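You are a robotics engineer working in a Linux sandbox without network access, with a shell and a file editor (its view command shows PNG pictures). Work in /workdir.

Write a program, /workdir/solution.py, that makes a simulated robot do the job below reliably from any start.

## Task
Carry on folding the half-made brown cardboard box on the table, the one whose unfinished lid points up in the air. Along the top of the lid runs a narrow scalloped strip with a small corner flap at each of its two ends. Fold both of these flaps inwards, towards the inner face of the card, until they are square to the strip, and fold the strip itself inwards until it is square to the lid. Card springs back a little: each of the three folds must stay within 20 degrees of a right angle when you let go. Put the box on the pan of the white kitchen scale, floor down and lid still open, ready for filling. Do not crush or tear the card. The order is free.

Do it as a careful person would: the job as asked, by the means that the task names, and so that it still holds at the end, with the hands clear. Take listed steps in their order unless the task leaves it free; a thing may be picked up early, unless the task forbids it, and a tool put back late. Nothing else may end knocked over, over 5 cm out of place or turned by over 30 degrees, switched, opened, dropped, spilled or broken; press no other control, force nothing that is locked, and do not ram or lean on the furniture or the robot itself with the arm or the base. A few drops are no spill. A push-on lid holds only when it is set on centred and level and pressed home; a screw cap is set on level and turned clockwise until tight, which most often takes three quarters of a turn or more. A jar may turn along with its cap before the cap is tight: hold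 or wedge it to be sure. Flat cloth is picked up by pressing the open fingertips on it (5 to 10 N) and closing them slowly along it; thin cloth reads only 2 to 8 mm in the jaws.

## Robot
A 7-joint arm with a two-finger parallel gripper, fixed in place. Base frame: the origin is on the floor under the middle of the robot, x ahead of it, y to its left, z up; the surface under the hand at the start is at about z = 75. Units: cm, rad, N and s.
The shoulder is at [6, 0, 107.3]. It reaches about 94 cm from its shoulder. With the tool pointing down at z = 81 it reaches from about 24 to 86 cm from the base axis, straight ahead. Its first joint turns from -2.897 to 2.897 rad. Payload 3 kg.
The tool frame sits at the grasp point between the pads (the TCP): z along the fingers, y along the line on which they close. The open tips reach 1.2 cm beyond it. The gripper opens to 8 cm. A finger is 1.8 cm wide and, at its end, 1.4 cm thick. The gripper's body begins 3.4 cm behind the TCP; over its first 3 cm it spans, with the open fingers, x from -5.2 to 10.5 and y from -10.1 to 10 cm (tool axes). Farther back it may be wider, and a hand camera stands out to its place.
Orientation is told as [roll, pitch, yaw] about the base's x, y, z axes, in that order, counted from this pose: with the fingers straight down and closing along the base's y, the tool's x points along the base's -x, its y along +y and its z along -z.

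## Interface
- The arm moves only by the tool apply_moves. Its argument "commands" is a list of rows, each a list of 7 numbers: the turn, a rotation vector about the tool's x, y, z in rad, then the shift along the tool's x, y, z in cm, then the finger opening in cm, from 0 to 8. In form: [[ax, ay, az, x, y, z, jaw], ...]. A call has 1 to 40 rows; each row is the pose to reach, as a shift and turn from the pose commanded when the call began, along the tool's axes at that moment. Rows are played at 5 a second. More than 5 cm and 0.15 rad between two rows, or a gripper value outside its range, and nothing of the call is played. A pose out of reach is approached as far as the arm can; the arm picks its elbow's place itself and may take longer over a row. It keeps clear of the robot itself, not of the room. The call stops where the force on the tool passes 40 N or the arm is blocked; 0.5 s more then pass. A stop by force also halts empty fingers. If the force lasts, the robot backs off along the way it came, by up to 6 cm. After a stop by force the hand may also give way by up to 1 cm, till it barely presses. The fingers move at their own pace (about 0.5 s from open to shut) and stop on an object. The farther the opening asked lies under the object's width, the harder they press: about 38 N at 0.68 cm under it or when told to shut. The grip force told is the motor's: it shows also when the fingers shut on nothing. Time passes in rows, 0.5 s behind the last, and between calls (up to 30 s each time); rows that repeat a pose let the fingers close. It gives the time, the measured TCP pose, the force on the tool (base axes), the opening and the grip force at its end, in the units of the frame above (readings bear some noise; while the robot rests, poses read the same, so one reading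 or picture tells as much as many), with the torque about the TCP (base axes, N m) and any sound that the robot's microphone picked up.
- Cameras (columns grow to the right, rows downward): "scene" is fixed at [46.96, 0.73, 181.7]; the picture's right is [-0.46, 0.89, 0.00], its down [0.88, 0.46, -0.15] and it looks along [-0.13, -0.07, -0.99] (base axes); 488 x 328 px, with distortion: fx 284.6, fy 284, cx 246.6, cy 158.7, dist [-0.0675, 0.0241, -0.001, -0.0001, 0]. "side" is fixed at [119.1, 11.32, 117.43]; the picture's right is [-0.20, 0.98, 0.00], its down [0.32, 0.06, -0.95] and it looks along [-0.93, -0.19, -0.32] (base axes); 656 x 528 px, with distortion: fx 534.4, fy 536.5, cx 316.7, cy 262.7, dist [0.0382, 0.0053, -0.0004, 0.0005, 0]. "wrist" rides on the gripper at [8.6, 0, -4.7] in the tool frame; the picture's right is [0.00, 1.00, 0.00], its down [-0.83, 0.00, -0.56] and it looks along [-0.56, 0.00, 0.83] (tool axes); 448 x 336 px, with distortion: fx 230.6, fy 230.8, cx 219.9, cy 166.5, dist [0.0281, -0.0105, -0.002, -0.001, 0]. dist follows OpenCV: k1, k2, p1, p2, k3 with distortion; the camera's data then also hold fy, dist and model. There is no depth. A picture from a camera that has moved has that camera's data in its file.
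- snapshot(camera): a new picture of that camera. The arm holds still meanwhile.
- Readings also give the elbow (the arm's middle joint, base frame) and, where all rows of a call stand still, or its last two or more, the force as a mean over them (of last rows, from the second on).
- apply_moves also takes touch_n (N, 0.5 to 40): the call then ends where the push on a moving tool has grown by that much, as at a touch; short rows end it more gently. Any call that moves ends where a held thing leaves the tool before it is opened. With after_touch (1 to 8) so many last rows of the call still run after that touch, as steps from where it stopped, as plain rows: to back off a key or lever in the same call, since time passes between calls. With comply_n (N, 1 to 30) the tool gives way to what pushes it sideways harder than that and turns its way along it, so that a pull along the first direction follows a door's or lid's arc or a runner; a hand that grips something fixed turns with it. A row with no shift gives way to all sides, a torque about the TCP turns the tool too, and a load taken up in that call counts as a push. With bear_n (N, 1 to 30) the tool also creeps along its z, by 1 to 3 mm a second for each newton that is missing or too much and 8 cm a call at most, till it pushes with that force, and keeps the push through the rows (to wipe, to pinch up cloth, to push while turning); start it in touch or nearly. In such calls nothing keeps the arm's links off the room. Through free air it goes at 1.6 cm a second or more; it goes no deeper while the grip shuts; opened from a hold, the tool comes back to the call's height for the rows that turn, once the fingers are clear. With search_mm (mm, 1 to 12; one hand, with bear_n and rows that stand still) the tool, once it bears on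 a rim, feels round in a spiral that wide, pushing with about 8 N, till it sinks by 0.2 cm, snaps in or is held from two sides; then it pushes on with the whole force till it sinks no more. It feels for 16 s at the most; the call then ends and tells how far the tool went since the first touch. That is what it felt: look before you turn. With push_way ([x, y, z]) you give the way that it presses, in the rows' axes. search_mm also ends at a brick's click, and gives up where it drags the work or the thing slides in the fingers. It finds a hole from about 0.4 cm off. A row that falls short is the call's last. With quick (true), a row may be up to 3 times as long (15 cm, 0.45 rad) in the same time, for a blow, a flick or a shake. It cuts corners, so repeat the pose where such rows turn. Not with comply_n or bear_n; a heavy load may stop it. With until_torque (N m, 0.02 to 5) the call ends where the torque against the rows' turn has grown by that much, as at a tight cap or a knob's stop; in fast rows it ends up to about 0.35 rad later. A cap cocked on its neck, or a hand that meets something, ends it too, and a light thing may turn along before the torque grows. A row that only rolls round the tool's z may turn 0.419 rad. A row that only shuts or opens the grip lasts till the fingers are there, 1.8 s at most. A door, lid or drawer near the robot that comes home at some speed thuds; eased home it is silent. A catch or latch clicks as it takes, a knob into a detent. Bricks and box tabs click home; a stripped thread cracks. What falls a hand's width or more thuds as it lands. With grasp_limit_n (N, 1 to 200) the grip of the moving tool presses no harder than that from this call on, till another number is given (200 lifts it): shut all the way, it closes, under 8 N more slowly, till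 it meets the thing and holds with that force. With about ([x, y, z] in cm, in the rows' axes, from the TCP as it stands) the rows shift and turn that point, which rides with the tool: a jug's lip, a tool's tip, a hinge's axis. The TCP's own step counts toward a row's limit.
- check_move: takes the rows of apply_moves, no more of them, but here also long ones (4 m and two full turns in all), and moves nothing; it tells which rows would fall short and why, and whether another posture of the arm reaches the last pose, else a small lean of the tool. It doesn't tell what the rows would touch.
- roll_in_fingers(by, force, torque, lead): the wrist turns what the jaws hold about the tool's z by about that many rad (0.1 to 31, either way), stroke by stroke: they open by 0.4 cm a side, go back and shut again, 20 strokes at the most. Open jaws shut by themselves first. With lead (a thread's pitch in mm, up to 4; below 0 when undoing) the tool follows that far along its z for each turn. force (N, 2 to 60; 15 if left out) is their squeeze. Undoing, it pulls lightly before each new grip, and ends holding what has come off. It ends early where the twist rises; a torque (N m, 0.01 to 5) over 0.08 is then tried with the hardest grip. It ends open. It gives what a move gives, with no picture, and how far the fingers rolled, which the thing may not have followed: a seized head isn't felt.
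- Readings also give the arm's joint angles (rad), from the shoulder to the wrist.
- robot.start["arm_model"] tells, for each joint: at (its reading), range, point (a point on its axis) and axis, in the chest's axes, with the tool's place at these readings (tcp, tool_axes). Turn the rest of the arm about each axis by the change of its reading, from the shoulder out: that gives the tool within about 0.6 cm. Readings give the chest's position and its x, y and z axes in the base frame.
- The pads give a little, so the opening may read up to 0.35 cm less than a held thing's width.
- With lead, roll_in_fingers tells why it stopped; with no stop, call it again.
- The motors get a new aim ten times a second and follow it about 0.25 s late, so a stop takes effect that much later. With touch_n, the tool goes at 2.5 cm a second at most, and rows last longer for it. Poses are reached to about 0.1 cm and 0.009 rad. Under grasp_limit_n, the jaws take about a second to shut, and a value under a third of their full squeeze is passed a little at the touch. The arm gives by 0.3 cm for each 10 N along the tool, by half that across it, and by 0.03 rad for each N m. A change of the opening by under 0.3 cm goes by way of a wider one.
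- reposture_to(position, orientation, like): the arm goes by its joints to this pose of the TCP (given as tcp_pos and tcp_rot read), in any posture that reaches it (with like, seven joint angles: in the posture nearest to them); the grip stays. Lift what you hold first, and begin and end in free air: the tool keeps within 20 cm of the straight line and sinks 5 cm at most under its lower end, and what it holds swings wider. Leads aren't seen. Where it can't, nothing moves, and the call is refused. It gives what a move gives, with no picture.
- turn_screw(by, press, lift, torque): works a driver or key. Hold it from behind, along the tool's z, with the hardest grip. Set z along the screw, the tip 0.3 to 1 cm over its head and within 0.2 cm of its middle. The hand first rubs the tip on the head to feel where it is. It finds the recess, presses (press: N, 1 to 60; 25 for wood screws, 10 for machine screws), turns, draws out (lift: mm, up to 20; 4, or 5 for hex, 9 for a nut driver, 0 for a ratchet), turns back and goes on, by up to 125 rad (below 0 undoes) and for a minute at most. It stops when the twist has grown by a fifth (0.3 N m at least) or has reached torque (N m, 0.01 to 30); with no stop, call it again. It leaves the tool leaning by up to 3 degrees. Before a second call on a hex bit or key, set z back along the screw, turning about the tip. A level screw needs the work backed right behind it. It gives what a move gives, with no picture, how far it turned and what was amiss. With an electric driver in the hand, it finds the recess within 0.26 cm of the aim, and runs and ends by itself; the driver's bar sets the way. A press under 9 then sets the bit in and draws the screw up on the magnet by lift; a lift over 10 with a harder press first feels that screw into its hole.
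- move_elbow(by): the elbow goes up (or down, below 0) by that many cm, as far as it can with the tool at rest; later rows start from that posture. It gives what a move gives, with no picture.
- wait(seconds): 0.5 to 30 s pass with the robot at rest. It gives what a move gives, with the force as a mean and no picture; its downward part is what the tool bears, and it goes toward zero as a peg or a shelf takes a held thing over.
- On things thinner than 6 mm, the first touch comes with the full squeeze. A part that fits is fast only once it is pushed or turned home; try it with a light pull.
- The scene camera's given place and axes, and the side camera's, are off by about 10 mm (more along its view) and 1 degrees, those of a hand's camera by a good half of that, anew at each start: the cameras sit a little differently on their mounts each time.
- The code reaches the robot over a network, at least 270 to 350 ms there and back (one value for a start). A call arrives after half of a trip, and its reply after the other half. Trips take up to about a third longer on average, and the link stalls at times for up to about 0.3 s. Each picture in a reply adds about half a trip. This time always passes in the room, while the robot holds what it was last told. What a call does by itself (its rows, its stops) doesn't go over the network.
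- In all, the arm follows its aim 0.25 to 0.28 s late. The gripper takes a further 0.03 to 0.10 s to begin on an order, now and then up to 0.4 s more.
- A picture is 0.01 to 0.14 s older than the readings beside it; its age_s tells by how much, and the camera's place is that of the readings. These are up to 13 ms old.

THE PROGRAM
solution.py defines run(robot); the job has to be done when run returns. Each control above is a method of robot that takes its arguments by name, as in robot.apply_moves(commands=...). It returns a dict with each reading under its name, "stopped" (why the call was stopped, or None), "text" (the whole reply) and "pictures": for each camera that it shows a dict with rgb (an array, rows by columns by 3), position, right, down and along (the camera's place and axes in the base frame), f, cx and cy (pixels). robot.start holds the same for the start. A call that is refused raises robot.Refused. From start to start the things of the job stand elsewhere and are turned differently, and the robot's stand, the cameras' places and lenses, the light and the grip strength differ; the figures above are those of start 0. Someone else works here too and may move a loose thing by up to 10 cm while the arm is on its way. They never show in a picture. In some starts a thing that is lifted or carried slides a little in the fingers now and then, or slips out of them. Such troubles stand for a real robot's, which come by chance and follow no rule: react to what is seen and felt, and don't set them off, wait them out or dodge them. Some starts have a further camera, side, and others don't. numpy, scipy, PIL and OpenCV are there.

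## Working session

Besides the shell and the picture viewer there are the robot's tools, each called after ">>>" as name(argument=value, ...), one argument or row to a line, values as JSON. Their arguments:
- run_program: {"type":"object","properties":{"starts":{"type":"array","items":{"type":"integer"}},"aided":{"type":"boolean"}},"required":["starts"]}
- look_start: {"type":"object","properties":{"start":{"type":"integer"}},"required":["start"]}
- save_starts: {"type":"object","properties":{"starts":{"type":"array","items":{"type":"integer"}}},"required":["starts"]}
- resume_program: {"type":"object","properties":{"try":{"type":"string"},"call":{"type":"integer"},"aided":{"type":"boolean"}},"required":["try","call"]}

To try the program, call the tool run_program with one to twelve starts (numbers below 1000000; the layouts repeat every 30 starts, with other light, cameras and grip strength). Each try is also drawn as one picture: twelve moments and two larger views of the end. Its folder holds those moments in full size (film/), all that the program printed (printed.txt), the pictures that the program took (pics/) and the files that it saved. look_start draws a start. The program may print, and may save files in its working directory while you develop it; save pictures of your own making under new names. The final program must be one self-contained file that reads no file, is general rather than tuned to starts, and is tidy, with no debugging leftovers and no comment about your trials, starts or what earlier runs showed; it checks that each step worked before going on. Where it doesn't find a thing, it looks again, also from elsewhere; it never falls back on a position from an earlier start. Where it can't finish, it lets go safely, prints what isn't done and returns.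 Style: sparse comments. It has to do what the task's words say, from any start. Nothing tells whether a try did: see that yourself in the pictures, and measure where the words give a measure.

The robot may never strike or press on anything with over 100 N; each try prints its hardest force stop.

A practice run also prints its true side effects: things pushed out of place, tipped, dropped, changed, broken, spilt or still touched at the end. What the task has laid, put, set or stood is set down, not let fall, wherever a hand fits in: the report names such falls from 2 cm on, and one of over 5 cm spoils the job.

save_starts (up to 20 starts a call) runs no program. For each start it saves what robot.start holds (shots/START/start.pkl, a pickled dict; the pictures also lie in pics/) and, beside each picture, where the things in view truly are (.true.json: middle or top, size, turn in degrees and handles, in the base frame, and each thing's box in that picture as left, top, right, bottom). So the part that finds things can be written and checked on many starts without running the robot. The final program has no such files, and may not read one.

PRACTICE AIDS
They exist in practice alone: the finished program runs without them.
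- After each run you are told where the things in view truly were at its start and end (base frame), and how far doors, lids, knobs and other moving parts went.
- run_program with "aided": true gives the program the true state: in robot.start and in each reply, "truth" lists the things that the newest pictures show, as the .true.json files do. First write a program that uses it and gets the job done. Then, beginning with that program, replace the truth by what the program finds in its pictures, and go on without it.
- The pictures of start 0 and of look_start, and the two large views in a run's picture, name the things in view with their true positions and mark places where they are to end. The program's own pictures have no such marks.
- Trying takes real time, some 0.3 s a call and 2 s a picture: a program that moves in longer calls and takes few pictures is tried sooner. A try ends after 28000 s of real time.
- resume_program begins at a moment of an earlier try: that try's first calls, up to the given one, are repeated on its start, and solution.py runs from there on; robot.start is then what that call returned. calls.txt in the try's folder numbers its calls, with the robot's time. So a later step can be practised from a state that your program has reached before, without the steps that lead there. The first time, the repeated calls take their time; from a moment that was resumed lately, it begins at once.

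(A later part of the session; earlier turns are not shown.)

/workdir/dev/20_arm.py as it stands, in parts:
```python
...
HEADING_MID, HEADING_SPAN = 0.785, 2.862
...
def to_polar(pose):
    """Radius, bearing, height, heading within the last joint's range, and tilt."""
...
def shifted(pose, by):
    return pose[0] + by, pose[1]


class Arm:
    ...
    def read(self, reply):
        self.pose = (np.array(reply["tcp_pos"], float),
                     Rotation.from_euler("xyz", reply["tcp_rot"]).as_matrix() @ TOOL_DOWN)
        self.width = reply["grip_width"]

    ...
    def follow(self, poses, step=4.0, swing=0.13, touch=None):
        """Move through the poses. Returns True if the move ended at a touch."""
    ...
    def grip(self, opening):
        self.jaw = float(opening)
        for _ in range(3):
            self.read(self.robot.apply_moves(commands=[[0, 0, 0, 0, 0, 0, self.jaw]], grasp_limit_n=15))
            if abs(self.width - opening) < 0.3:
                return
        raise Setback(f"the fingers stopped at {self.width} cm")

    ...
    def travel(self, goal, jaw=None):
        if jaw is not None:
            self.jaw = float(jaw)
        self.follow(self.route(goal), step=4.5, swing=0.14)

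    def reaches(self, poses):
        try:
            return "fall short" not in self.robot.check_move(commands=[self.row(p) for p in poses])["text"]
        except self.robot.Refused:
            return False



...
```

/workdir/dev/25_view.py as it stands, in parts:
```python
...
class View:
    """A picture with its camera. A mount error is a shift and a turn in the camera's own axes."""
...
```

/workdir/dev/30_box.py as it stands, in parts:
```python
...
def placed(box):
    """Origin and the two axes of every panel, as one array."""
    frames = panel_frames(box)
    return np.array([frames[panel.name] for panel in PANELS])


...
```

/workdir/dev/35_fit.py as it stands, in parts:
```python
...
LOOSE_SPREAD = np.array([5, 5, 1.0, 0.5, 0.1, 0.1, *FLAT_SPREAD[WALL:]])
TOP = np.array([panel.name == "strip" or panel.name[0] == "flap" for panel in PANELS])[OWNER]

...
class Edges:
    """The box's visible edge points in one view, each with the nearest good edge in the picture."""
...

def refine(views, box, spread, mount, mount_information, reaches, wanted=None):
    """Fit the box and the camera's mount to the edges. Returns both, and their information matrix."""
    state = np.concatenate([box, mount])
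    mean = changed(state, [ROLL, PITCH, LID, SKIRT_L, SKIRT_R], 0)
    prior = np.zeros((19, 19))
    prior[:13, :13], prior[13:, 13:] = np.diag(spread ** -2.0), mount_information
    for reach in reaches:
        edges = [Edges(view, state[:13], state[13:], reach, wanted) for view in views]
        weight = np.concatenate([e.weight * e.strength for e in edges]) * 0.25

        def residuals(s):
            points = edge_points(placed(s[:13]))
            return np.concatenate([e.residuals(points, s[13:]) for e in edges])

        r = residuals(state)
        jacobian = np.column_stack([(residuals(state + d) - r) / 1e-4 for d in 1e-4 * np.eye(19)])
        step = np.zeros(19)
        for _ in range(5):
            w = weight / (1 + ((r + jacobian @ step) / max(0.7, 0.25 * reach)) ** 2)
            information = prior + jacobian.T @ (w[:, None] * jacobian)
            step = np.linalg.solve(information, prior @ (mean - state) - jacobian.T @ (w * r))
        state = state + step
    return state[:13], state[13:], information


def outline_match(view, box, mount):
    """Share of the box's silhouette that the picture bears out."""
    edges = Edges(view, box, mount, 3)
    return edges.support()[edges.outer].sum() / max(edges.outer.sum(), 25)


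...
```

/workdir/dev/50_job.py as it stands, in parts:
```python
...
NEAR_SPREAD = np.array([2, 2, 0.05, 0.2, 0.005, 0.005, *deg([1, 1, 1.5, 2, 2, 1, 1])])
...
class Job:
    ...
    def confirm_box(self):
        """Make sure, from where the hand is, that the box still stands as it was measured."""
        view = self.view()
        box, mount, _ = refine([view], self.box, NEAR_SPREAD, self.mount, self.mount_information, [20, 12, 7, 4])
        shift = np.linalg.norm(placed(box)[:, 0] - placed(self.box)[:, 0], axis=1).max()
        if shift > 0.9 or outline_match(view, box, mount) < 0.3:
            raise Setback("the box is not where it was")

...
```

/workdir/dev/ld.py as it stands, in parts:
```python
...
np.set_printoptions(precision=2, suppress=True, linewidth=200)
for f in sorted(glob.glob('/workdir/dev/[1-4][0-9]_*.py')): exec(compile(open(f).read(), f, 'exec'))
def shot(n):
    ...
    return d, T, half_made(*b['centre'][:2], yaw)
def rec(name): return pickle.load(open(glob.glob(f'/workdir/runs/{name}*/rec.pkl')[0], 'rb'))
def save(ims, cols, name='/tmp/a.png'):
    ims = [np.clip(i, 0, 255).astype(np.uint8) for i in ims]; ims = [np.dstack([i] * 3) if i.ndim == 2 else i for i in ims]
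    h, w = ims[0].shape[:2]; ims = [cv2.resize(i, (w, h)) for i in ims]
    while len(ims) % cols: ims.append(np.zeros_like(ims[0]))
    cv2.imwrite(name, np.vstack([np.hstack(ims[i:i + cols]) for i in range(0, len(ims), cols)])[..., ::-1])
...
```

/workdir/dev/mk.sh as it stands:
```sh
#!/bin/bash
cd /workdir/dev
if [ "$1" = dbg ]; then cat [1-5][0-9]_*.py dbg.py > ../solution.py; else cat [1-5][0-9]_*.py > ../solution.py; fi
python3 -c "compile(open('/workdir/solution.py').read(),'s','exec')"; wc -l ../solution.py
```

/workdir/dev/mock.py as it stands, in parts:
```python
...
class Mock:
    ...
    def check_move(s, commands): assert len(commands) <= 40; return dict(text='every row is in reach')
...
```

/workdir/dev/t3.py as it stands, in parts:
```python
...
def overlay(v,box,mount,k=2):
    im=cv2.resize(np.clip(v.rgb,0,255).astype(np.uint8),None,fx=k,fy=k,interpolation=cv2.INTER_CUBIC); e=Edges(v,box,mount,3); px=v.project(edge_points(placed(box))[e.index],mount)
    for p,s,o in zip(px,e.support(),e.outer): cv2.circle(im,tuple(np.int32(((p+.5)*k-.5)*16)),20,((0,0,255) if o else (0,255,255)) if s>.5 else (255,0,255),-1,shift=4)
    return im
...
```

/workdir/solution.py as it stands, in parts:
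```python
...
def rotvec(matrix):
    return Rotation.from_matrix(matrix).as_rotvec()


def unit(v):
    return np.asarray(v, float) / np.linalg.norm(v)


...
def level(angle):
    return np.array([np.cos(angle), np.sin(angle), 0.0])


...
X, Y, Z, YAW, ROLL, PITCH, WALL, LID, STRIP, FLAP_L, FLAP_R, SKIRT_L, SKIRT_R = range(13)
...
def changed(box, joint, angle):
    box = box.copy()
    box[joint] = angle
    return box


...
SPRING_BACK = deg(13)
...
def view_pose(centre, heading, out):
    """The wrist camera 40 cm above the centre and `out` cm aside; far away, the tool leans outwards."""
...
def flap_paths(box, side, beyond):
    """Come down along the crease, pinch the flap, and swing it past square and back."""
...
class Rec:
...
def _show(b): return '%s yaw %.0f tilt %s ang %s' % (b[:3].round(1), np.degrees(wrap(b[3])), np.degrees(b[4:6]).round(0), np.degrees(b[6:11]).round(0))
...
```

>>> run_program(
  starts=[0,1,6,12],
  aided=true,
)

```text
start 0: the program ran to its end; ended at 297 s after 133 calls; force stops 0; side effects: none; picture: runs/010_start0/film.png
truly, at the start (base frame, cm): right lid corner flap middle [41.8, -2.5, 95.9], turned to 10.0 degrees (shut 90.0, open 0.0); left lid corner flap middle [25.9, -15.7, 95.9], turned to 10.0 degrees (shut 90.0, open 0.0); front lid skirt middle [33.6, -8.8, 96.0], turned to 30.0 degrees (shut 90.0, open 0.0); half-folded box middle [39.2, -15.6, 75.0], turned -50.0 degrees; kitchen scale pan top [65.5, 10.0, 76.8], turned -90.0 degrees; lid right locking tongue middle [41.5, -1.8, 92.2], turned to -0.0 degrees (shut 11.0, open 0.0); right lid skirt middle [42.0, -2.5, 87.5], turned to -0.0 degrees (shut 90.0, open 0.0); lid panel middle [33.8, -9.1, 88.0], turned to -0.0 degrees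 (shut 90.0, open 0.0); kitchen scale tare button middle [55.1, 4.5, 76.9], slid to -0.0 (shut 0.0, open 0.2); back right locking tongue middle [43.1, -7.8, 79.4], turned to -0.0 degrees (shut 25.0, open 0.0); back right corner flap middle [42.6, -7.6, 78.8], turned to 93.0 degrees (shut 90.0, open 0.0); kitchen scale middle [63.7, 10.0, 75.9], turned -90.0 degrees; lid left locking tongue middle [25.2, -15.3, 92.2], turned to -0.0 degrees (shut 11.0, open 0.0)
truly, at the end (base frame, cm): right lid corner flap middle [41.1, -4.9, 92.5], turned to 89.5 degrees (shut 90.0, open 0.0); left lid corner flap middle [28.3, -15.1, 92.5], turned to 90.9 degrees (shut 90.0, open 0.0); front lid skirt middle [34.3, -9.6, 94.6], turned to 83.8 degrees (shut 90.0, open 0.0); half-folded box middle [38.5, -14.9, 75.0], turned -52.0 degrees; kitchen scale pan top [65.5, 10.0, 76.8], turned -90.0 degrees; lid right locking tongue middle [41.5, -1.6, 92.3], turned to -0.0 degrees (shut 11.0, open 0.0); lid panel middle [33.5, -8.6, 88.0], turned to 4.6 degrees (shut 90.0, open 0.0); lid left locking tongue middle [24.8, -14.7, 92.3], turned to -0.0 degrees (shut 11.0, open 0.0); right lid skirt middle [41.8, -2.1, 87.5], turned to -0.0 degrees (shut 90.0, open 0.0); left lid skirt middle [25.3, -15.1, 87.5], turned to -0.0 degrees (shut 90.0, open 0.0); back right locking tongue middle [42.6, -7.2, 79.4], turned to 0.0 degrees (shut 25.0, open 0.0); back wall middle [34.4, -9.7, 78.5], turned to 78.5 degrees (shut 90.0, open 0.0); back right corner flap middle [42.1, -7.0, 78.8], turned to 93.0 degrees (shut 90.0, open 0.0); front right locking tongue middle [46.6, -13.1, 79.6], turned to 25.0 degrees (shut 25.0, open 0.0); right wall middle [44.8, -10.0, 78.3], turned to 90.0 degrees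 (shut 90.0, open 0.0); back left corner flap middle [30.0, -16.5, 78.8], turned to 93.0 degrees (shut 90.0, open 0.0)
truly, parts that move: right lid corner flap turns from 90 (shut) to 0 (open) degrees: 10 at the start, 10 to 90.4 on the way, 89.5 at the end; left lid corner flap turns from 90 (shut) to 0 (open) degrees: 10 at the start, 10 to 91.4 on the way, 90.9 at the end; front lid skirt turns from 90 (shut) to 0 (open) degrees: 30 at the start, 26.2 to 91.2 on the way, 83.8 at the end; lid right locking tongue turns from 11 (shut) to 0 (open) degrees: -0 at the start, -0 to -0 on the way, -0 at the end; right lid skirt turns from 90 (shut) to 0 (open) degrees: -0 at the start, -0 to -0 on the way, -0 at the end; lid panel turns from 90 (shut) to 0 (open) degrees: -0 at the start, -0 to 4.6 on the way, 4.6 at the end; kitchen scale tare button slides from 0 (shut) to 2 (open) mm: -0 at the start, -0 to -0 on the way, -0 at the end; back right locking tongue turns from 25 (shut) to 0 (open) degrees: -0 at the start, -0 to -0 on the way, 0 at the end
1. 29. 10. 10.] err [-0.   0.1 -0. ] -1 [ 1. -1. -1.  0.  0.] match [0.82 0.91 0.87]
  # check would fall short: row 15, 16, 17 (row 15: joint 2, 7 at its end (1 is at the shoulder); short by 0.2 cm and 1.012 rad; another posture of the arm reac
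  # check would fall short: row 15, 16, 17 (row 15: joint 2, 7 at its end (1 is at the shoulder); short by 0.3 cm and 0.942 rad; another posture of the arm reac
  # check would fall short: row 15, 16, 17 (row 15: joint 2, 7 at its end (1 is at the shoulder); short by 0.3 cm and 1.082 rad; another posture of the arm reac
Looking again, as the right corner flap is out of reach.
S 15 [ 39.2 -15.5  75. ] yaw -51 tilt [1. 0.] ang [-10.  -1.  29.  10.  10.] err [ 0.   0.1 -0. ] -1 [ 0. -1. -1.  0. -0.] match [0.88 0.91 0.8 ]
  pinch 21 0.07
S 30 [ 39.2 -15.1  74.9] yaw -51 tilt [1. 0.] ang [-10.  -1.  29.  11.  89.] err [ 0.   0.1 -0.1] -1 [ 0. -2. -0.  1. -1.] match [0.82 0.9  0.89]
  pinch 36 0.04
S 45 [ 38.6 -14.9  74.9] yaw -52 tilt [1. 0.] ang [-8. -2. 26. 91. 86.] err [ 0.   0.1 -0.1] 0 [ 0. -2. -0. -1. -4.] match [0.9  0.89 0.79]
S 58 [ 38.5 -14.8  74.9] yaw -52 tilt [1. 0.] ang [-11.   3.  83.  91.  89.] err [ 0.   0.1 -0.1] 0 [ 1. -2. -1. -0. -0.] match [0.91 0.9  0.89]
  scale 64 [65.3   9.95  3.14] [65.5  10.   -3.14]
Looking again, as the box is not where it was.
S 73 [ 38.5 -14.9  74.9] yaw -52 tilt [1. 0.] ang [-11.   3.  83.  90.  90.] err [ 0.   0.  -0.1] 0 [ 1. -2. -0. -1.  0.] match [0.89 0.89 0.88]
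  scale 79 [65.45  9.95  3.14] [65.5  10.   -3.14]
Looking again, as the box is not where it was.
S 88 [ 38.5 -14.9  74.9] yaw -52 tilt [1. 0.] ang [-11.   3.  83.  90.  90.] err [ 0.   0.  -0.1] 0 [ 1. -2. -0. -1.  0.] match [0.91 0.9  0.91]
  scale 94 [65.45  9.95  3.13] [65.5  10.   -3.14]
Looking again, as the box is not where it was.
S 103 [ 38.5 -14.9  74.9] yaw -52 tilt [1. 0.] ang [-11.   3.  84.  90.  90.] err [ 0.   0.  -0.1] 0 [ 1. -2. -0. -1.  0.] match [0.91 0.9  0.88]
  scale 109 [65.45  9.95  3.14] [65.5  10.   -3.14]
Looking again, as the box is not where it was.
S 118 [ 38.5 -14.8  74.9] yaw -52 tilt [1. 1.] ang [-11.   3.  83.  90.  90.] err [ 0.   0.1 -0.1] 0 [ 1. -2. -0. -1.  0.] match [0.9  0.9  0.89]
  scale 124 [65.45  9.95  3.14] [65.5  10.   -3.14]
Looking again, as the box is not where it was.
S 133 [ 38.5 -14.9  74.9] yaw -52 tilt [1. 1.] ang [-11.   3.  84.  89.  90.] err [ 0.   0.  -0.1] 0 [ 0. -2. -0. -1.  0.] match [0.92 0.9  0.89]
Not done: putting the box on the scale's pan.

start 1: the program ran to its end; ended at 167 s after 74 calls; force stops 0; side effects: none; picture: runs/010_start1/film.png
truly, at the start (base frame, cm): right lid corner flap middle [61.2, 16.8, 95.9], turned to 10.0 degrees (shut 90.0, open 0.0); left lid corner flap middle [40.5, 17.3, 95.9], turned to 10.0 degrees (shut 90.0, open 0.0); front lid skirt middle [50.8, 17.4, 96.0], turned to 30.0 degrees (shut 90.0, open 0.0); half-folded box middle [50.6, 8.6, 75.0], turned -91.0 degrees; kitchen scale pan top [47.7, 54.8, 76.8], turned -45.0 degrees; lid left locking tongue middle [40.2, 18.1, 92.2], turned to -0.0 degrees (shut 11.0, open 0.0); kitchen scale tare button middle [44.3, 43.6, 76.9], slid to -0.0 (shut 0.0, open 0.2); left lid skirt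 middle [40.3, 17.2, 87.5], turned to -0.0 degrees (shut 90.0, open 0.0); kitchen scale middle [46.5, 53.5, 75.9], turned -45.0 degrees; lid panel middle [50.8, 17.0, 88.0], turned to -0.0 degrees (shut 90.0, open 0.0)
truly, at the end (base frame, cm): right lid corner flap middle [59.8, 55.3, 94.2], turned to 90.2 degrees (shut 90.0, open 0.0); left lid corner flap middle [48.2, 66.9, 94.2], turned to 89.7 degrees (shut 90.0, open 0.0); front lid skirt middle [54.7, 61.8, 96.1], turned to 82.5 degrees (shut 90.0, open 0.0); half-folded box middle [47.6, 54.7, 76.8], turned -135.0 degrees; kitchen scale pan top [47.7, 54.8, 76.8], turned -45.0 degrees; lid left locking tongue middle [48.1, 70.2, 93.4], turned to -0.0 degrees (shut 11.0, open 0.0); lid panel middle [54.7, 61.8, 89.4], turned to -0.6 degrees (shut 90.0, open 0.0); left lid skirt middle [47.1, 69.1, 88.9], turned to -0.1 degrees (shut 90.0, open 0.0); lid right locking tongue middle [63.2, 55.2, 93.4], turned to -0.0 degrees (shut 11.0, open 0.0); front left locking tongue middle [39.9, 57.4, 81.4], turned to 25.0 degrees (shut 25.0, open 0.0); right lid skirt middle [62.1, 54.3, 88.9], turned to -0.1 degrees (shut 90.0, open 0.0); front wall middle [43.4, 50.4, 80.3], turned to 90.0 degrees (shut 90.0, open 0.0); front left corner flap middle [39.9, 58.0, 80.3], turned to 90.0 degrees (shut 90.0, open 0.0); back left locking tongue middle [44.4, 62.8, 81.2], turned to -0.0 degrees (shut 25.0, open 0.0); left wall middle [41.9, 60.3, 80.1], turned to 90.0 degrees (shut 90.0, open 0.0); front right locking tongue middle [50.4, 46.9, 81.4], turned to 25.0 degrees (shut 25.0, open 0.0)
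truly, parts that move: right lid corner flap turns from 90 (shut) to 0 (open) degrees: 10 at the start, 9.5 to 92 on the way, 90.2 at the end; left lid corner flap turns from 90 (shut) to 0 (open) degrees: 10 at the start, 9.8 to 91.1 on the way, 89.7 at the end; front lid skirt turns from 90 (shut) to 0 (open) degrees: 30 at the start, 25.7 to 91.3 on the way, 82.5 at the end; lid left locking tongue turns from 11 (shut) to 0 (open) degrees: -0 at the start, -0 to -0 on the way, -0 at the end; kitchen scale tare button slides from 0 (shut) to 2 (open) mm: -0 at the start, -0 to -0 on the way, -0 at the end; left lid skirt turns from 90 (shut) to 0 (open) degrees: -0 at the start, -0.1 to -0 on the way, -0.1 at the end; lid panel turns from 90 (shut) to 0 (open) degrees: -0 at the start, -0.6 to 7 on the way, -0.6 at the end; lid right locking tongue turns from 11 (shut) to 0 (open) degrees: -0 at the start, -0 to -0 on the way, -0 at the end
S 6 [50.6  8.7 75. ] yaw -92 tilt [ 0. -0.] ang [-10.  -0.  30.  10.   9.] err [ 0.   0.1 -0. ] -1 [ 0. -0.  0.  0. -1.] match [0.83 0.91 0.97]
  pinch 12 0.08
S 21 [51.2  9.6 75. ] yaw -90 tilt [ 0. -0.] ang [-8. -0. 27. 10. 90.] err [ 0.   0.1 -0. ] 0 [ 0. -1.  0. -0. -2.] match [0.96 0.92 0.84]
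  pinch 27 0.08
S 36 [51.  10.  74.9] yaw -91 tilt [ 0. -0.] ang [-9. -1. 25. 90. 89.] err [-0.   0.1 -0.1] 0 [ 1. -1. -1. -1. -2.] match [0.91 0.94 0.87]
S 48 [51.  10.2 74.9] yaw -91 tilt [0. 0.] ang [-13.   2.  83.  92.  89.] err [ 0.   0.1 -0.1] -0 [ 1. -1. -1.  1. -2.] match [0.91 0.94 0.83]
  scale 54 [47.65 54.55  3.92] [47.7  54.8  -2.36]
  pinch 61 0.06
  # stopped 66 t 149.7 stopped in row 12: the force on the tool changed by as much as was asked; the commanded pose now lies on the row's line, as far along as the tool got w 0.06
  down 66 [43.37 50.39 82.73]
S 74 [47.7 54.8 76.7] yaw -135 tilt [ 1. -1.] ang [-18.  -2.  83.  91.  89.] err [ 0.1  0.1 -0.1] 0 [-0. -1.  1.  1. -1.] match [0.91 0.86 0.91]
Done: the three folds are square and the box stands on the scale.

start 6: the program ran to its end; ended at 184 s after 83 calls; force stops 0; side effects: none; picture: runs/010_start6/film.png
truly, at the start (base frame, cm): right lid corner flap middle [42.5, 60.6, 95.9], turned to 10.0 degrees (shut 90.0, open 0.0); left lid corner flap middle [49.1, 41.0, 95.9], turned to 10.0 degrees (shut 90.0, open 0.0); front lid skirt middle [45.5, 50.7, 96.0], turned to 30.0 degrees (shut 90.0, open 0.0); half-folded box middle [53.8, 53.5, 75.0], turned 19.0 degrees; kitchen scale pan top [25.0, 74.7, 76.8], turned 0.0 degrees; lid left locking tongue middle [48.5, 40.5, 92.2], turned to -0.0 degrees (shut 11.0, open 0.0); left lid skirt middle [49.3, 40.9, 87.5], turned to -0.0 degrees (shut 90.0, open 0.0)
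truly, at the end (base frame, cm): right lid corner flap middle [33.3, 85.0, 94.0], turned to 88.7 degrees (shut 90.0, open 0.0); left lid corner flap middle [16.7, 85.0, 94.0], turned to 86.5 degrees (shut 90.0, open 0.0); front lid skirt middle [25.0, 86.1, 95.8], turned to 82.0 degrees (shut 90.0, open 0.0); half-folded box middle [25.1, 74.7, 76.8], turned -90.0 degrees; kitchen scale pan top [25.0, 74.7, 76.8], turned 0.0 degrees; lid right locking tongue middle [35.7, 87.3, 93.0], turned to -0.0 degrees (shut 11.0, open 0.0); lid panel middle [25.0, 85.6, 89.0], turned to -1.7 degrees (shut 90.0, open 0.0); lid left locking tongue middle [14.4, 87.2, 93.0], turned to -0.0 degrees (shut 11.0, open 0.0); right lid skirt middle [35.6, 85.4, 88.6], turned to -0.1 degrees (shut 90.0, open 0.0); left lid skirt middle [14.5, 85.4, 88.6], turned to -0.1 degrees (shut 90.0, open 0.0); front right locking tongue middle [32.5, 71.2, 81.4], turned to 25.0 degrees (shut 25.0, open 0.0); back right locking tongue middle [33.1, 78.2, 81.2], turned to -0.0 degrees (shut 25.0, open 0.0); front left locking tongue middle [17.6, 71.2, 81.4], turned to 25.0 degrees (shut 25.0, open 0.0); back right corner flap middle [32.7, 79.4, 80.9], turned to 93.0 degrees (shut 90.0, open 0.0); back left locking tongue middle [17.1, 78.2, 81.2], turned to -0.0 degrees (shut 25.0, open 0.0); front wall middle [25.1, 68.7, 80.3], turned to 90.0 degrees (shut 90.0, open 0.0)
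truly, parts that move: right lid corner flap turns from 90 (shut) to 0 (open) degrees: 10 at the start, 10 to 90.4 on the way, 88.7 at the end; left lid corner flap turns from 90 (shut) to 0 (open) degrees: 10 at the start, 10 to 87.9 on the way, 86.5 at the end; front lid skirt turns from 90 (shut) to 0 (open) degrees: 30 at the start, 26.8 to 91.3 on the way, 82 at the end; lid left locking tongue turns from 11 (shut) to 0 (open) degrees: -0 at the start, -0 to -0 on the way, -0 at the end; left lid skirt turns from 90 (shut) to 0 (open) degrees: -0 at the start, -0.1 to -0 on the way, -0.1 at the end; lid right locking tongue turns from 11 (shut) to 0 (open) degrees: -0 at the start, -0 to -0 on the way, -0 at the end; lid panel turns from 90 (shut) to 0 (open) degrees: -0 at the start, -10.6 to 1.7 on the way, -1.7 at the end; right lid skirt turns from 90 (shut) to 0 (open) degrees: -0 at the start, -0.1 to -0 on the way, -0.1 at the end
S 6 [53.7 53.4 75. ] yaw 18 tilt [-0.  0.] ang [-10.  -1.  29.   9.   9.] err [-0.1 -0.1 -0. ] -1 [ 1. -1. -1. -1. -1.] match [0.9  0.84 0.92]
  # check would fall short: row 14, 15, 16, 17 (row 14: joint 7 at its end (1 is at the shoulder); short by 0.2 cm and 1.588 rad; another posture of the arm rea
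  # check would fall short: row 14, 15, 16, 17 (row 14: joint 7 at its end (1 is at the shoulder); short by 0.1 cm and 1.553 rad; another posture of the arm rea
Looking again, as the right corner flap is out of reach.
S 14 [53.7 53.4 75. ] yaw 18 tilt [-0.  0.] ang [-10.  -2.  29.  10.   9.] err [-0.1 -0.1 -0. ] -1 [ 1. -2. -1. -0. -1.] match [0.9  0.83 0.9 ]
  pinch 20 0.09
S 29 [53.1 53.6 74.9] yaw 19 tilt [-0.  1.] ang [-11.  -2.  26.  10.  89.] err [-0.1 -0.1 -0.1] -0 [ 0. -1. -1. -0. -1.] match [0.91 0.89 0.91]
  pinch 35 0.05
S 44 [53.1 54.  75. ] yaw 21 tilt [-0.  1.] ang [-16.  -9.  30.  87.  89.] err [-0.2 -0.1 -0. ] -0 [-0. -1. -1. -1. -1.] match [0.85 0.92 0.85]
S 57 [52.7 54.  75. ] yaw 21 tilt [-0.  1.] ang [-21.   0.  83.  87.  89.] err [-0.1 -0.1 -0. ] 0 [ 0. -1. -1. -1. -1.] match [0.92 0.92 0.92]
  scale 63 [24.9  74.6   4.71] [25.   74.7  -1.57]
  pinch 70 0.06
  # stopped 75 t 168.1 stopped in row 11: the force on the tool changed by as much as was asked; the commanded pose now lies on the row's line, as far along as the tool got w 0.06
  down 75 [24.9  68.66 82.81]
S 83 [25.  74.7 76.8] yaw -90 tilt [1. 0.] ang [-22.  -2.  83.  85.  87.] err [-0.1 -0.   0. ] 0 [-0. -1.  1. -2. -2.] match [0.9  0.83 0.89]
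Done: the three folds are square and the box stands on the scale.

start 12: the program ran to its end; ended at 277 s after 129 calls; force stops 0; side effects: none; picture: runs/010_start12/film.png
truly, at the start (base frame, cm): right lid corner flap middle [47.7, 17.7, 95.9], turned to 10.0 degrees (shut 90.0, open 0.0); left lid corner flap middle [67.2, 24.7, 95.9], turned to 10.0 degrees (shut 90.0, open 0.0); front lid skirt middle [57.5, 20.8, 96.0], turned to 30.0 degrees (shut 90.0, open 0.0); half-folded box middle [54.6, 29.1, 75.0], turned 110.0 degrees; kitchen scale pan top [29.4, 50.6, 76.8], turned -45.0 degrees; kitchen scale middle [28.1, 49.4, 75.9], turned -45.0 degrees; kitchen scale tare button middle [26.0, 39.4, 76.9], slid to -0.0 (shut 0.0, open 0.2); lid right locking tongue middle [47.7, 16.9, 92.2], turned to -0.0 degrees (shut 11.0, open 0.0); front right locking tongue middle [46.4, 29.9, 79.6], turned to 25.0 degrees (shut 25.0, open 0.0); front right corner flap middle [46.2, 29.4, 78.5], turned to 90.0 degrees (shut 90.0, open 0.0); right lid skirt middle [47.5, 17.8, 87.5], turned to -0.0 degrees (shut 90.0, open 0.0); front wall middle [52.6, 34.8, 78.5], turned to 90.0 degrees (shut 90.0, open 0.0); right wall middle [47.1, 26.4, 78.3], turned to 90.0 degrees (shut 90.0, open 0.0); doughnut middle [52.1, 59.1, 76.9]; doughnut middle [43.0, 69.1, 77.0]; back right locking tongue middle [48.2, 23.2, 79.4], turned to -0.0 degrees (shut 25.0, open 0.0)
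truly, at the end (base frame, cm): right lid corner flap middle [49.4, 18.8, 92.5], turned to 90.6 degrees (shut 90.0, open 0.0); left lid corner flap middle [64.8, 24.4, 92.5], turned to 90.8 degrees (shut 90.0, open 0.0); front lid skirt middle [57.3, 21.0, 94.6], turned to 83.5 degrees (shut 90.0, open 0.0); half-folded box middle [54.8, 27.9, 75.0], turned 110.0 degrees; kitchen scale pan top [29.4, 50.6, 76.8], turned -45.0 degrees; lid right locking tongue middle [47.9, 15.7, 92.2], turned to -0.0 degrees (shut 11.0, open 0.0); lid panel middle [57.7, 20.0, 88.0], turned to 3.2 degrees (shut 90.0, open 0.0); lid left locking tongue middle [67.9, 23.0, 92.2], turned to -0.0 degrees (shut 11.0, open 0.0); right lid skirt middle [47.8, 16.4, 87.5], turned to -0.0 degrees (shut 90.0, open 0.0); left lid skirt middle [67.5, 23.7, 87.5], turned to -0.0 degrees (shut 90.0, open 0.0); front right locking tongue middle [46.6, 28.7, 79.6], turned to 25.0 degrees (shut 25.0, open 0.0); back right corner flap middle [49.0, 21.4, 78.9], turned to 93.0 degrees (shut 90.0, open 0.0); front right corner flap middle [46.4, 28.1, 78.5], turned to 90.0 degrees (shut 90.0, open 0.0); front wall middle [52.7, 33.6, 78.5], turned to 90.0 degrees (shut 90.0, open 0.0); right wall middle [47.3, 25.2, 78.3], turned to 90.0 degrees (shut 90.0, open 0.0); front left locking tongue middle [60.6, 33.8, 79.6], turned to 25.0 degrees (shut 25.0, open 0.0)
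truly, parts that move: right lid corner flap turns from 90 (shut) to 0 (open) degrees: 10 at the start, 9 to 91.6 on the way, 90.6 at the end; left lid corner flap turns from 90 (shut) to 0 (open) degrees: 10 at the start, 10 to 91.3 on the way, 90.8 at the end; front lid skirt turns from 90 (shut) to 0 (open) degrees: 30 at the start, 25.7 to 90.9 on the way, 83.5 at the end; kitchen scale tare button slides from 0 (shut) to 2 (open) mm: -0 at the start, -0 to -0 on the way, -0 at the end; lid right locking tongue turns from 11 (shut) to 0 (open) degrees: -0 at the start, -0 to -0 on the way, -0 at the end; front right locking tongue turns from 25 (shut) to 0 (open) degrees: 25 at the start, 25 to 25 on the way, 25 at the end; front right corner flap turns from 90 (shut) to 0 (open) degrees: 90 at the start, 90 to 90 on the way, 90 at the end; right lid skirt turns from 90 (shut) to 0 (open) degrees: -0 at the start, -0 to -0 on the way, -0 at the end
8.2 74.9] yaw 112 tilt [-1. -0.] ang [-11.  -0.  27.  10.  85.] err [-0.  -0.1 -0.1] 1 [-1. -0. -0. -0. -6.] match [0.86 0.78 0.86]
  pinch 28 0.1
S 37 [54.7 28.  75. ] yaw 111 tilt [-1. -0.] ang [-10.  -1.  25.  90.  84.] err [-0.1 -0.1 -0. ] 1 [-0. -0. -0. -2. -7.] match [0.8  0.8  0.86]
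S 49 [54.7 27.8 74.9] yaw 111 tilt [-1. -0.] ang [-13.   3.  83.  89.  85.] err [-0.1 -0.1 -0.1] 1 [-0. -0. -1. -2. -6.] match [0.81 0.81 0.85]
  scale 55 [29.35 50.55  3.95] [29.4  50.6  -2.36]
  # check would fall short: row 7, 8, 9, 10, 11, 12, 13, 14, 15, 16, 17, 18 (row 7: joint 2, 7 at its end (1 is at the shoulder); short by 1.1 cm and 1.536 rad;
Looking again, as the box is not where it was.
S 65 [54.7 27.8 74.9] yaw 111 tilt [-1. -0.] ang [-13.   3.  83.  89.  85.] err [-0.1 -0.1 -0.1] 1 [-0. -0. -1. -2. -6.] match [0.81 0.83 0.84]
  scale 71 [29.35 50.55  3.94] [29.4  50.6  -2.36]
  # check would fall short: row 7, 8, 9, 10, 11, 12, 13, 14, 15, 16, 17, 18 (row 7: joint 7 at its end (1 is at the shoulder); short by 0.9 cm and 1.536 rad; an
Looking again, as the box is not where it was.
S 81 [54.7 27.8 75. ] yaw 111 tilt [-1. -0.] ang [-13.   3.  83.  89.  85.] err [-0.1 -0.1 -0. ] 1 [-0. -0. -1. -2. -6.] match [0.81 0.8  0.86]
  scale 87 [29.35 50.55  3.94] [29.4  50.6  -2.36]
  # check would fall short: row 7, 8, 9, 10, 11, 12, 13, 14, 15, 16, 17, 18 (row 7: joint 7 at its end (1 is at the shoulder); short by 0.8 cm and 1.536 rad; an
Looking again, as the box is not where it was.
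S 97 [54.8 27.8 75. ] yaw 111 tilt [-1. -0.] ang [-13.   3.  83.  89.  85.] err [-0.  -0.1 -0. ] 1 [-0. -0. -1. -2. -6.] match [0.8  0.8  0.85]
  scale 103 [29.35 50.55  3.94] [29.4  50.6  -2.36]
  # check would fall short: row 7, 8, 9, 10, 11, 12, 13, 14, 15, 16, 17, 18 (row 7: joint 2, 7 at its end (1 is at the shoulder); short by 0.9 cm and 1.536 rad;
Looking again, as the box is not where it was.
S 113 [54.7 27.8 75. ] yaw 111 tilt [-1. -0.] ang [-13.   3.  83.  89.  85.] err [-0.1 -0.1 -0. ] 1 [-0. -0. -1. -2. -6.] match [0.81 0.81 0.85]
  scale 119 [29.35 50.55  3.94] [29.4  50.6  -2.36]
  # check would fall short: row 7, 8, 9, 10, 11, 12, 13, 14, 15, 16, 17, 18 (row 7: joint 2, 7 at its end (1 is at the shoulder); short by 1.0 cm and 1.536 rad;
Looking again, as the box is not where it was.
S 129 [54.7 27.8 75. ] yaw 111 tilt [-1. -0.] ang [-13.   3.  83.  89.  85.] err [-0.1 -0.1 -0. ] 1 [-0. -0. -1. -2. -6.] match [0.82 0.79 0.83]
Not done: putting the box on the scale's pan.
```

```bash
cd /workdir/dev && sed -i "s/\[1-4\]\[0-9\]_\*/[1-5][0-9]_*/" ld.py && cat > t10.py <<'E'
from t3 import *
ims=[]
for name in sys.argv[1:]:
    L=rec(name)['log']; k=0
    for x in L:
        if x['tag'].startswith('confirm_box'):
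            v=View(x['pic'],x['width']); g=x['est']
            box,mm,_=refine([v],g,NEAR_SPREAD,x['mount'],x['MI'],[20,12,7,4]); sh=np.linalg.norm(placed(box)[:,0]-placed(g)[:,0],axis=1).max(); m=outline_match(v,box,mm)
            e=Edges(v,box,mm,3)
            print(name,x['n'],x['tag'],'%.2f %.2f n %d'%(sh,m,e.outer.sum()))
            if (sh>.6 or m<.55) and k<2: ims+=[overlay(v,g,x['mount'],1),overlay(v,box,mm,1)]; k+=1
if ims: save(ims,4)
E
python3 t10.py 010_start0 010_start12 010_start1 010_start6; head -5 /workdir/runs/010_start12/printed.txt
```

```text
010_start0 18 confirm_box<fold_flap<<lambda> 0.20 0.93 n 75
010_start0 20 confirm_box<approach<fold_flap 0.18 0.94 n 77
010_start0 33 confirm_box<fold_flap<<lambda> 0.22 0.94 n 136
010_start0 35 confirm_box<approach<fold_flap 0.25 0.94 n 82
010_start0 50 confirm_box<fold_strip<work 0.12 0.88 n 206
010_start0 67 confirm_box<place<work 0.97 0.82 n 101
010_start0 82 confirm_box<place<work 0.99 0.90 n 105
010_start0 97 confirm_box<place<work 1.01 0.88 n 104
010_start0 112 confirm_box<place<work 0.95 0.90 n 105
010_start0 127 confirm_box<place<work 0.99 0.88 n 99
010_start12 10 confirm_box<fold_flap<<lambda> 0.26 0.83 n 108
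010_start12 12 confirm_box<approach<fold_flap 0.28 0.81 n 80
010_start12 25 confirm_box<fold_flap<<lambda> 0.21 0.82 n 84
010_start12 27 confirm_box<approach<fold_flap 0.17 0.78 n 76
010_start12 41 confirm_box<fold_strip<work 0.08 0.88 n 207
010_start12 59 confirm_box<place<work 0.94 0.91 n 101
010_start12 75 confirm_box<place<work 1.00 0.89 n 103
010_start12 91 confirm_box<place<work 0.96 0.91 n 103
010_start12 107 confirm_box<place<work 0.96 0.94 n 98
010_start12 123 confirm_box<place<work 0.92 0.89 n 104
010_start1 10 confirm_box<fold_flap<<lambda> 0.26 0.83 n 108
010_start1 12 confirm_box<approach<fold_flap 0.28 0.81 n 80
010_start1 25 confirm_box<fold_flap<<lambda> 0.21 0.82 n 84
010_start1 27 confirm_box<approach<fold_flap 0.17 0.78 n 76
010_start1 41 confirm_box<fold_strip<work 0.08 0.88 n 207
010_start1 59 confirm_box<place<work 0.94 0.91 n 101
010_start1 75 confirm_box<place<work 1.00 0.89 n 103
010_start1 91 confirm_box<place<work 0.96 0.91 n 103
010_start1 107 confirm_box<place<work 0.96 0.94 n 98
010_start1 123 confirm_box<place<work 0.92 0.89 n 104
010_start6 17 confirm_box<fold_flap<<lambda> 0.25 0.83 n 107
010_start6 19 confirm_box<approach<fold_flap 0.19 0.86 n 84
010_start6 32 confirm_box<fold_flap<<lambda> 0.22 0.94 n 148
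010_start6 34 confirm_box<approach<fold_flap 0.24 0.93 n 113
010_start6 49 confirm_box<fold_strip<work 0.35 0.65 n 219
010_start6 66 confirm_box<place<work 0.33 0.92 n 106
010_start6 69 confirm_box<approach<place 0.54 0.53 n 48
S 6 [54.6 29.  75. ] yaw 110 tilt [-0. -0.] ang [-11.   0.  30.  10.   9.] err [-0.  -0.1 -0. ] 0 [-0.  0. -0. -0. -1.] match [0.85 0.76 0.92]
  # check would fall short: row 10, 11, 12, 13, 14, 15, 16, 17 (row 10: joint 2, 7 at its end (1 is at the shoulder); short by 0.1 cm and 1.309 rad; another pos
  pinch 13 0.05
S 22 [54.4 28.2 74.9] yaw 112 tilt [-1. -0.] ang [-11.  -0.  27.  10.  85.] err [-0.  -0.1 -0.1] 1 [-1. -0. -0. -0. -6.] match [0.86 0.78 0.86]
  pinch 28 0.1
```

View /tmp/a.png

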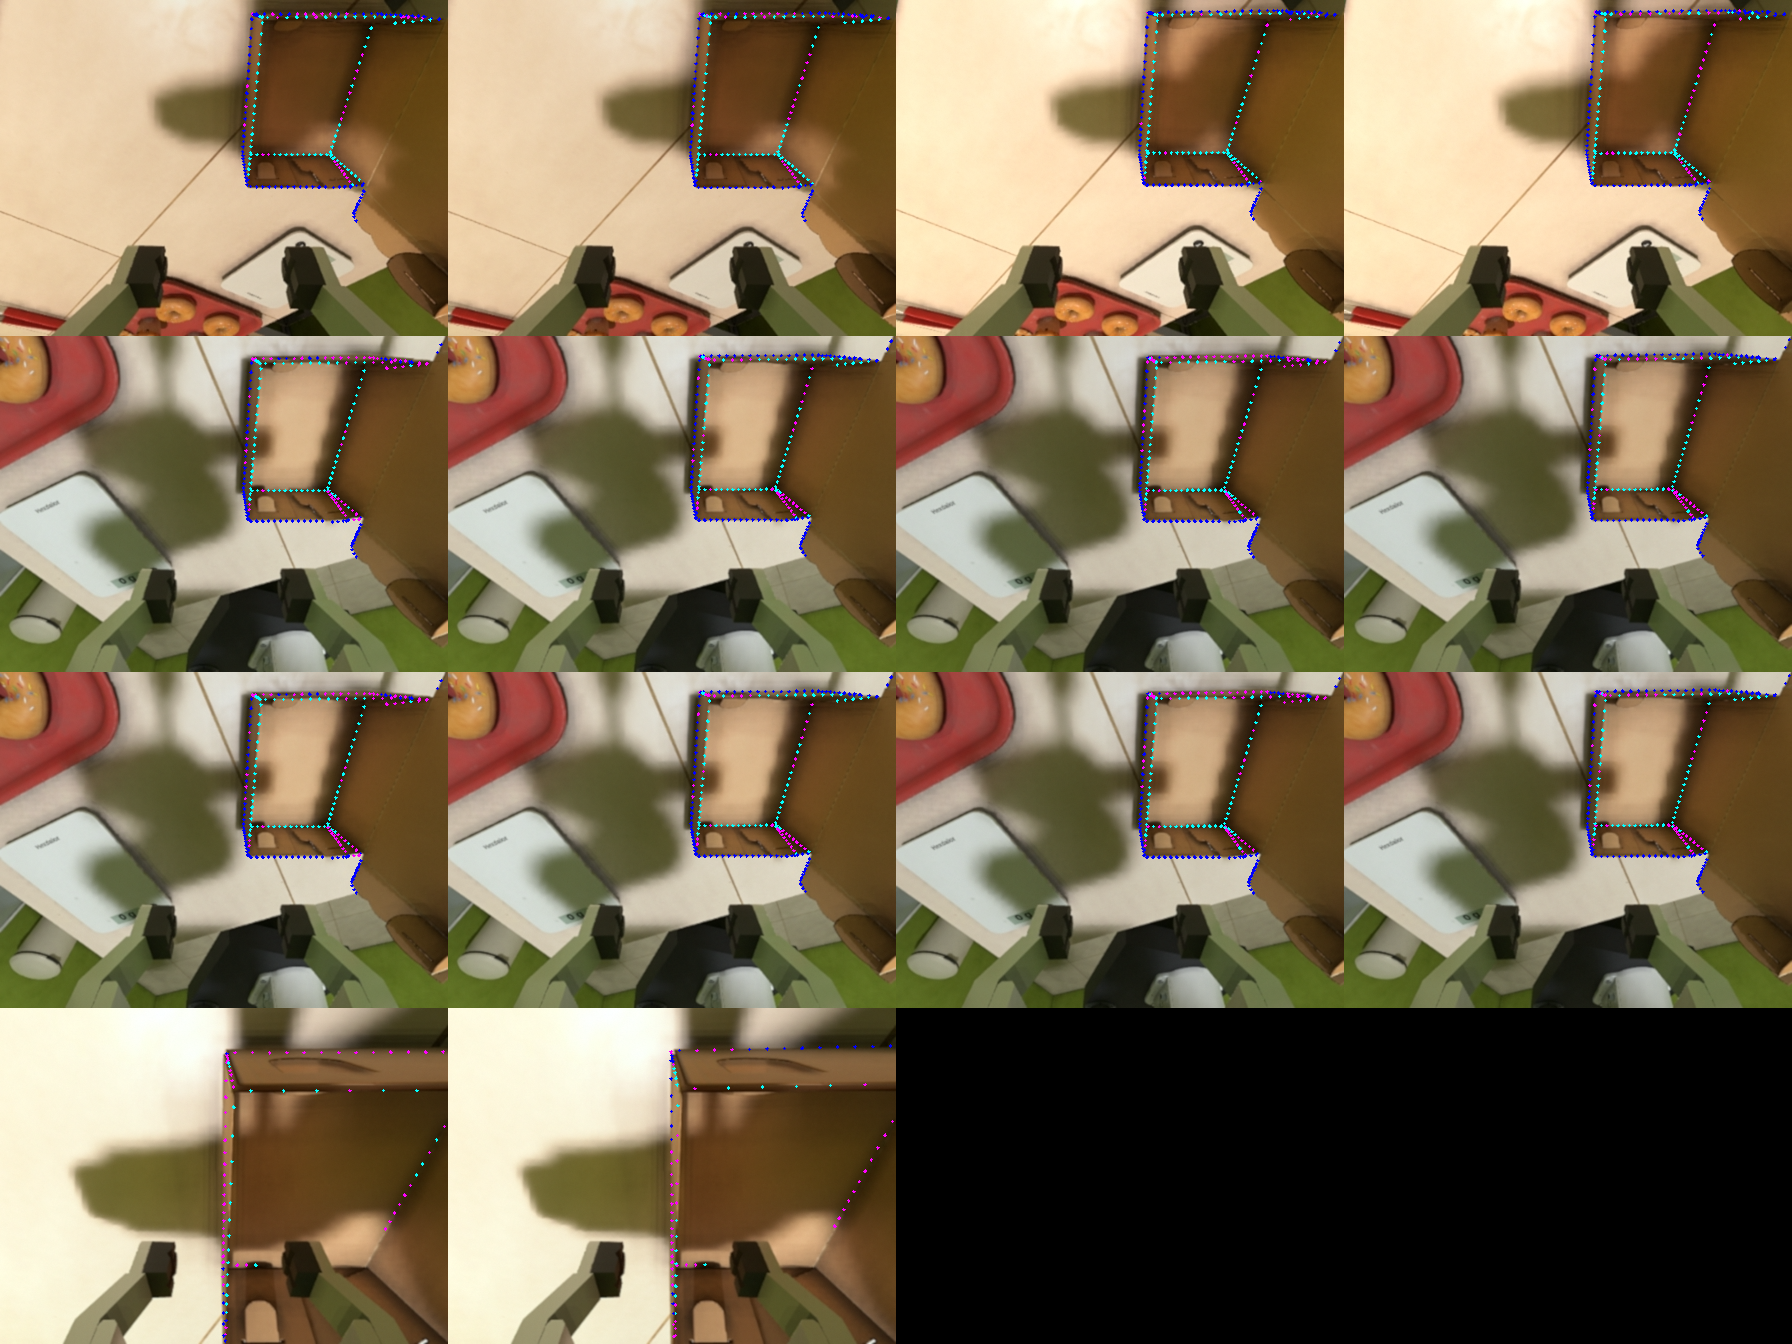

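```bash
cd /workdir/dev && python3 - <<'E'
s=open('35_fit.py').read()
s=s.replace("def refine(views, box, spread, mount, mount_information, reaches, wanted=None):","def refine(views, box, spread, mount, mount_information, reaches, at_rest=AT_REST):")
s=s.replace("mean = changed(state, [ROLL, PITCH, LID, SKIRT_L, SKIRT_R], 0)","mean = changed(state, at_rest, 0)")
s=s.replace("edges = [Edges(view, state[:13], state[13:], reach, wanted) for view in views]","edges = [Edges(view, state[:13], state[13:], reach) for view in views]")
s=s.replace("TOP = np.array(","AT_REST = [ROLL, PITCH, LID, SKIRT_L, SKIRT_R]\nTOP = np.array(")
open('35_fit.py','w').write(s)
s=open('50_job.py').read()
s=s.replace("box, mount, _ = refine([view], self.box, NEAR_SPREAD, self.mount, self.mount_information, [20, 12, 7, 4])","box, mount, _ = refine([view], self.box, NEAR_SPREAD, self.mount, self.mount_information, [20, 12, 7, 4], [])")
open('50_job.py','w').write(s)
s=open('20_arm.py').read()
s=s.replace('''        try:
            return "fall short" not in self.robot.check_move(commands=[self.row(p) for p in poses])["text"]
''','''        rows, before = [self.row(pose) for pose in poses], np.zeros(3)
        for row in rows:
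            # Turns of more than half a circle must not flip to the short way round.
            w = np.array(row[:3])
            before = min(w, w - 2 * np.pi * unit(w + 1e-9), key=lambda option: np.linalg.norm(option - before))
            row[:3] = map(float, before)
        try:
            return "fall short" not in self.robot.check_move(commands=rows)["text"]
''')
open('20_arm.py','w').write(s)
s=open('ld.py').read()
s=s.replace("{name}*/rec.pkl","{name}/rec.pkl")
open('ld.py','w').write(s)
E
sed -i 's/\[20,12,7,4\])/[20,12,7,4],[])/' t10.py; python3 t10.py 010_start0 010_start1 | awk '{print $1,$2,$4,$5}' | tr '\n' ';'; sed -n 28,42p ../runs/010_start6/calls.txt
python3 - <<'E'
import sys; sys.path.insert(0,'/workdir/dev')
from ld import *
x=[x for x in rec('010_start6')['log'] if x['n']==34][0]; print(list(map(float,x['est'].round(4))), x['pose'][0])
open('/workdir/dev/exp.py','w').write('''
def run(robot):
    r = Rec(robot); arm = Arm(r); arm.jaw = 5.0
    box = np.array(%s)
    path = min(flap_paths(box, -1, SPRING_BACK), key=lambda p: np.linalg.norm(rotvec(p[1][1].T @ arm.pose[1])))
    def show(tag): print(tag, _show(r.box()), r.box()[6:9].round(3) * 57.3, 'tilt', r.T['half-folded box']['tilt'], 'F', r.o['wrist_force'], 'w', arm.width, 'el', r.o.get('elbow'))
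    show('at'); arm.grip(0); show('grip')
    for i in range(2, len(path), 3): arm.follow(path[i:i + 3]); show('fold %%d' %% i)
    arm.grip(3); show('open')
    arm.follow([shifted(arm.pose, -5 * arm.pose[1][:, 2])], step=2); show('out')
    poses = [view_pose(box[:3] - 4 * level(box[YAW]), heading, 14) for heading in (-1.2, 0.8, 2.8)]
    for pose in poses[::-1] if to_polar(arm.pose)[3] > HEADING_MID else poses:
        arm.travel(pose, jaw=8); show('view')
''' % list(map(float,x['est'].round(4))))
E
./mk.sh dbg; cat exp.py >> ../solution.py
```

```text
010_start0 18 0.14 0.93;010_start0 20 0.15 0.93;010_start0 33 0.11 0.94;010_start0 35 0.12 0.93;010_start0 50 0.06 0.89;010_start0 67 0.13 0.81;010_start0 82 0.20 0.87;010_start0 97 0.16 0.88;010_start0 112 0.17 0.90;010_start0 127 0.13 0.87;010_start1 9 0.06 0.96;010_start1 11 0.03 0.96;010_start1 24 0.08 0.94;010_start1 26 0.14 0.93;010_start1 40 0.10 0.94;010_start1 57 0.13 0.88;010_start1 60 0.35 0.36;28 59.6 s apply_moves
29 60.0 s snapshot
30 62.7 s check_move
31 66.4 s apply_moves
32 66.7 s snapshot
33 69.6 s apply_moves
34 69.9 s snapshot
35 72.8 s apply_moves
36 77.7 s apply_moves
37 78.9 s apply_moves
38 80.4 s apply_moves
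39 82.5 s apply_moves
40 82.8 s snapshot
41 87.0 s apply_moves
42 87.3 s snapshot
[53.0823, 53.6314, 74.9497, 0.3259, -0.0057, 0.0145, -0.1971, -0.0318, 0.4499, 0.1728, 1.5601, -0.0023, -0.0041] [48.17 40.38 96.86]
1016 ../solution.py
```

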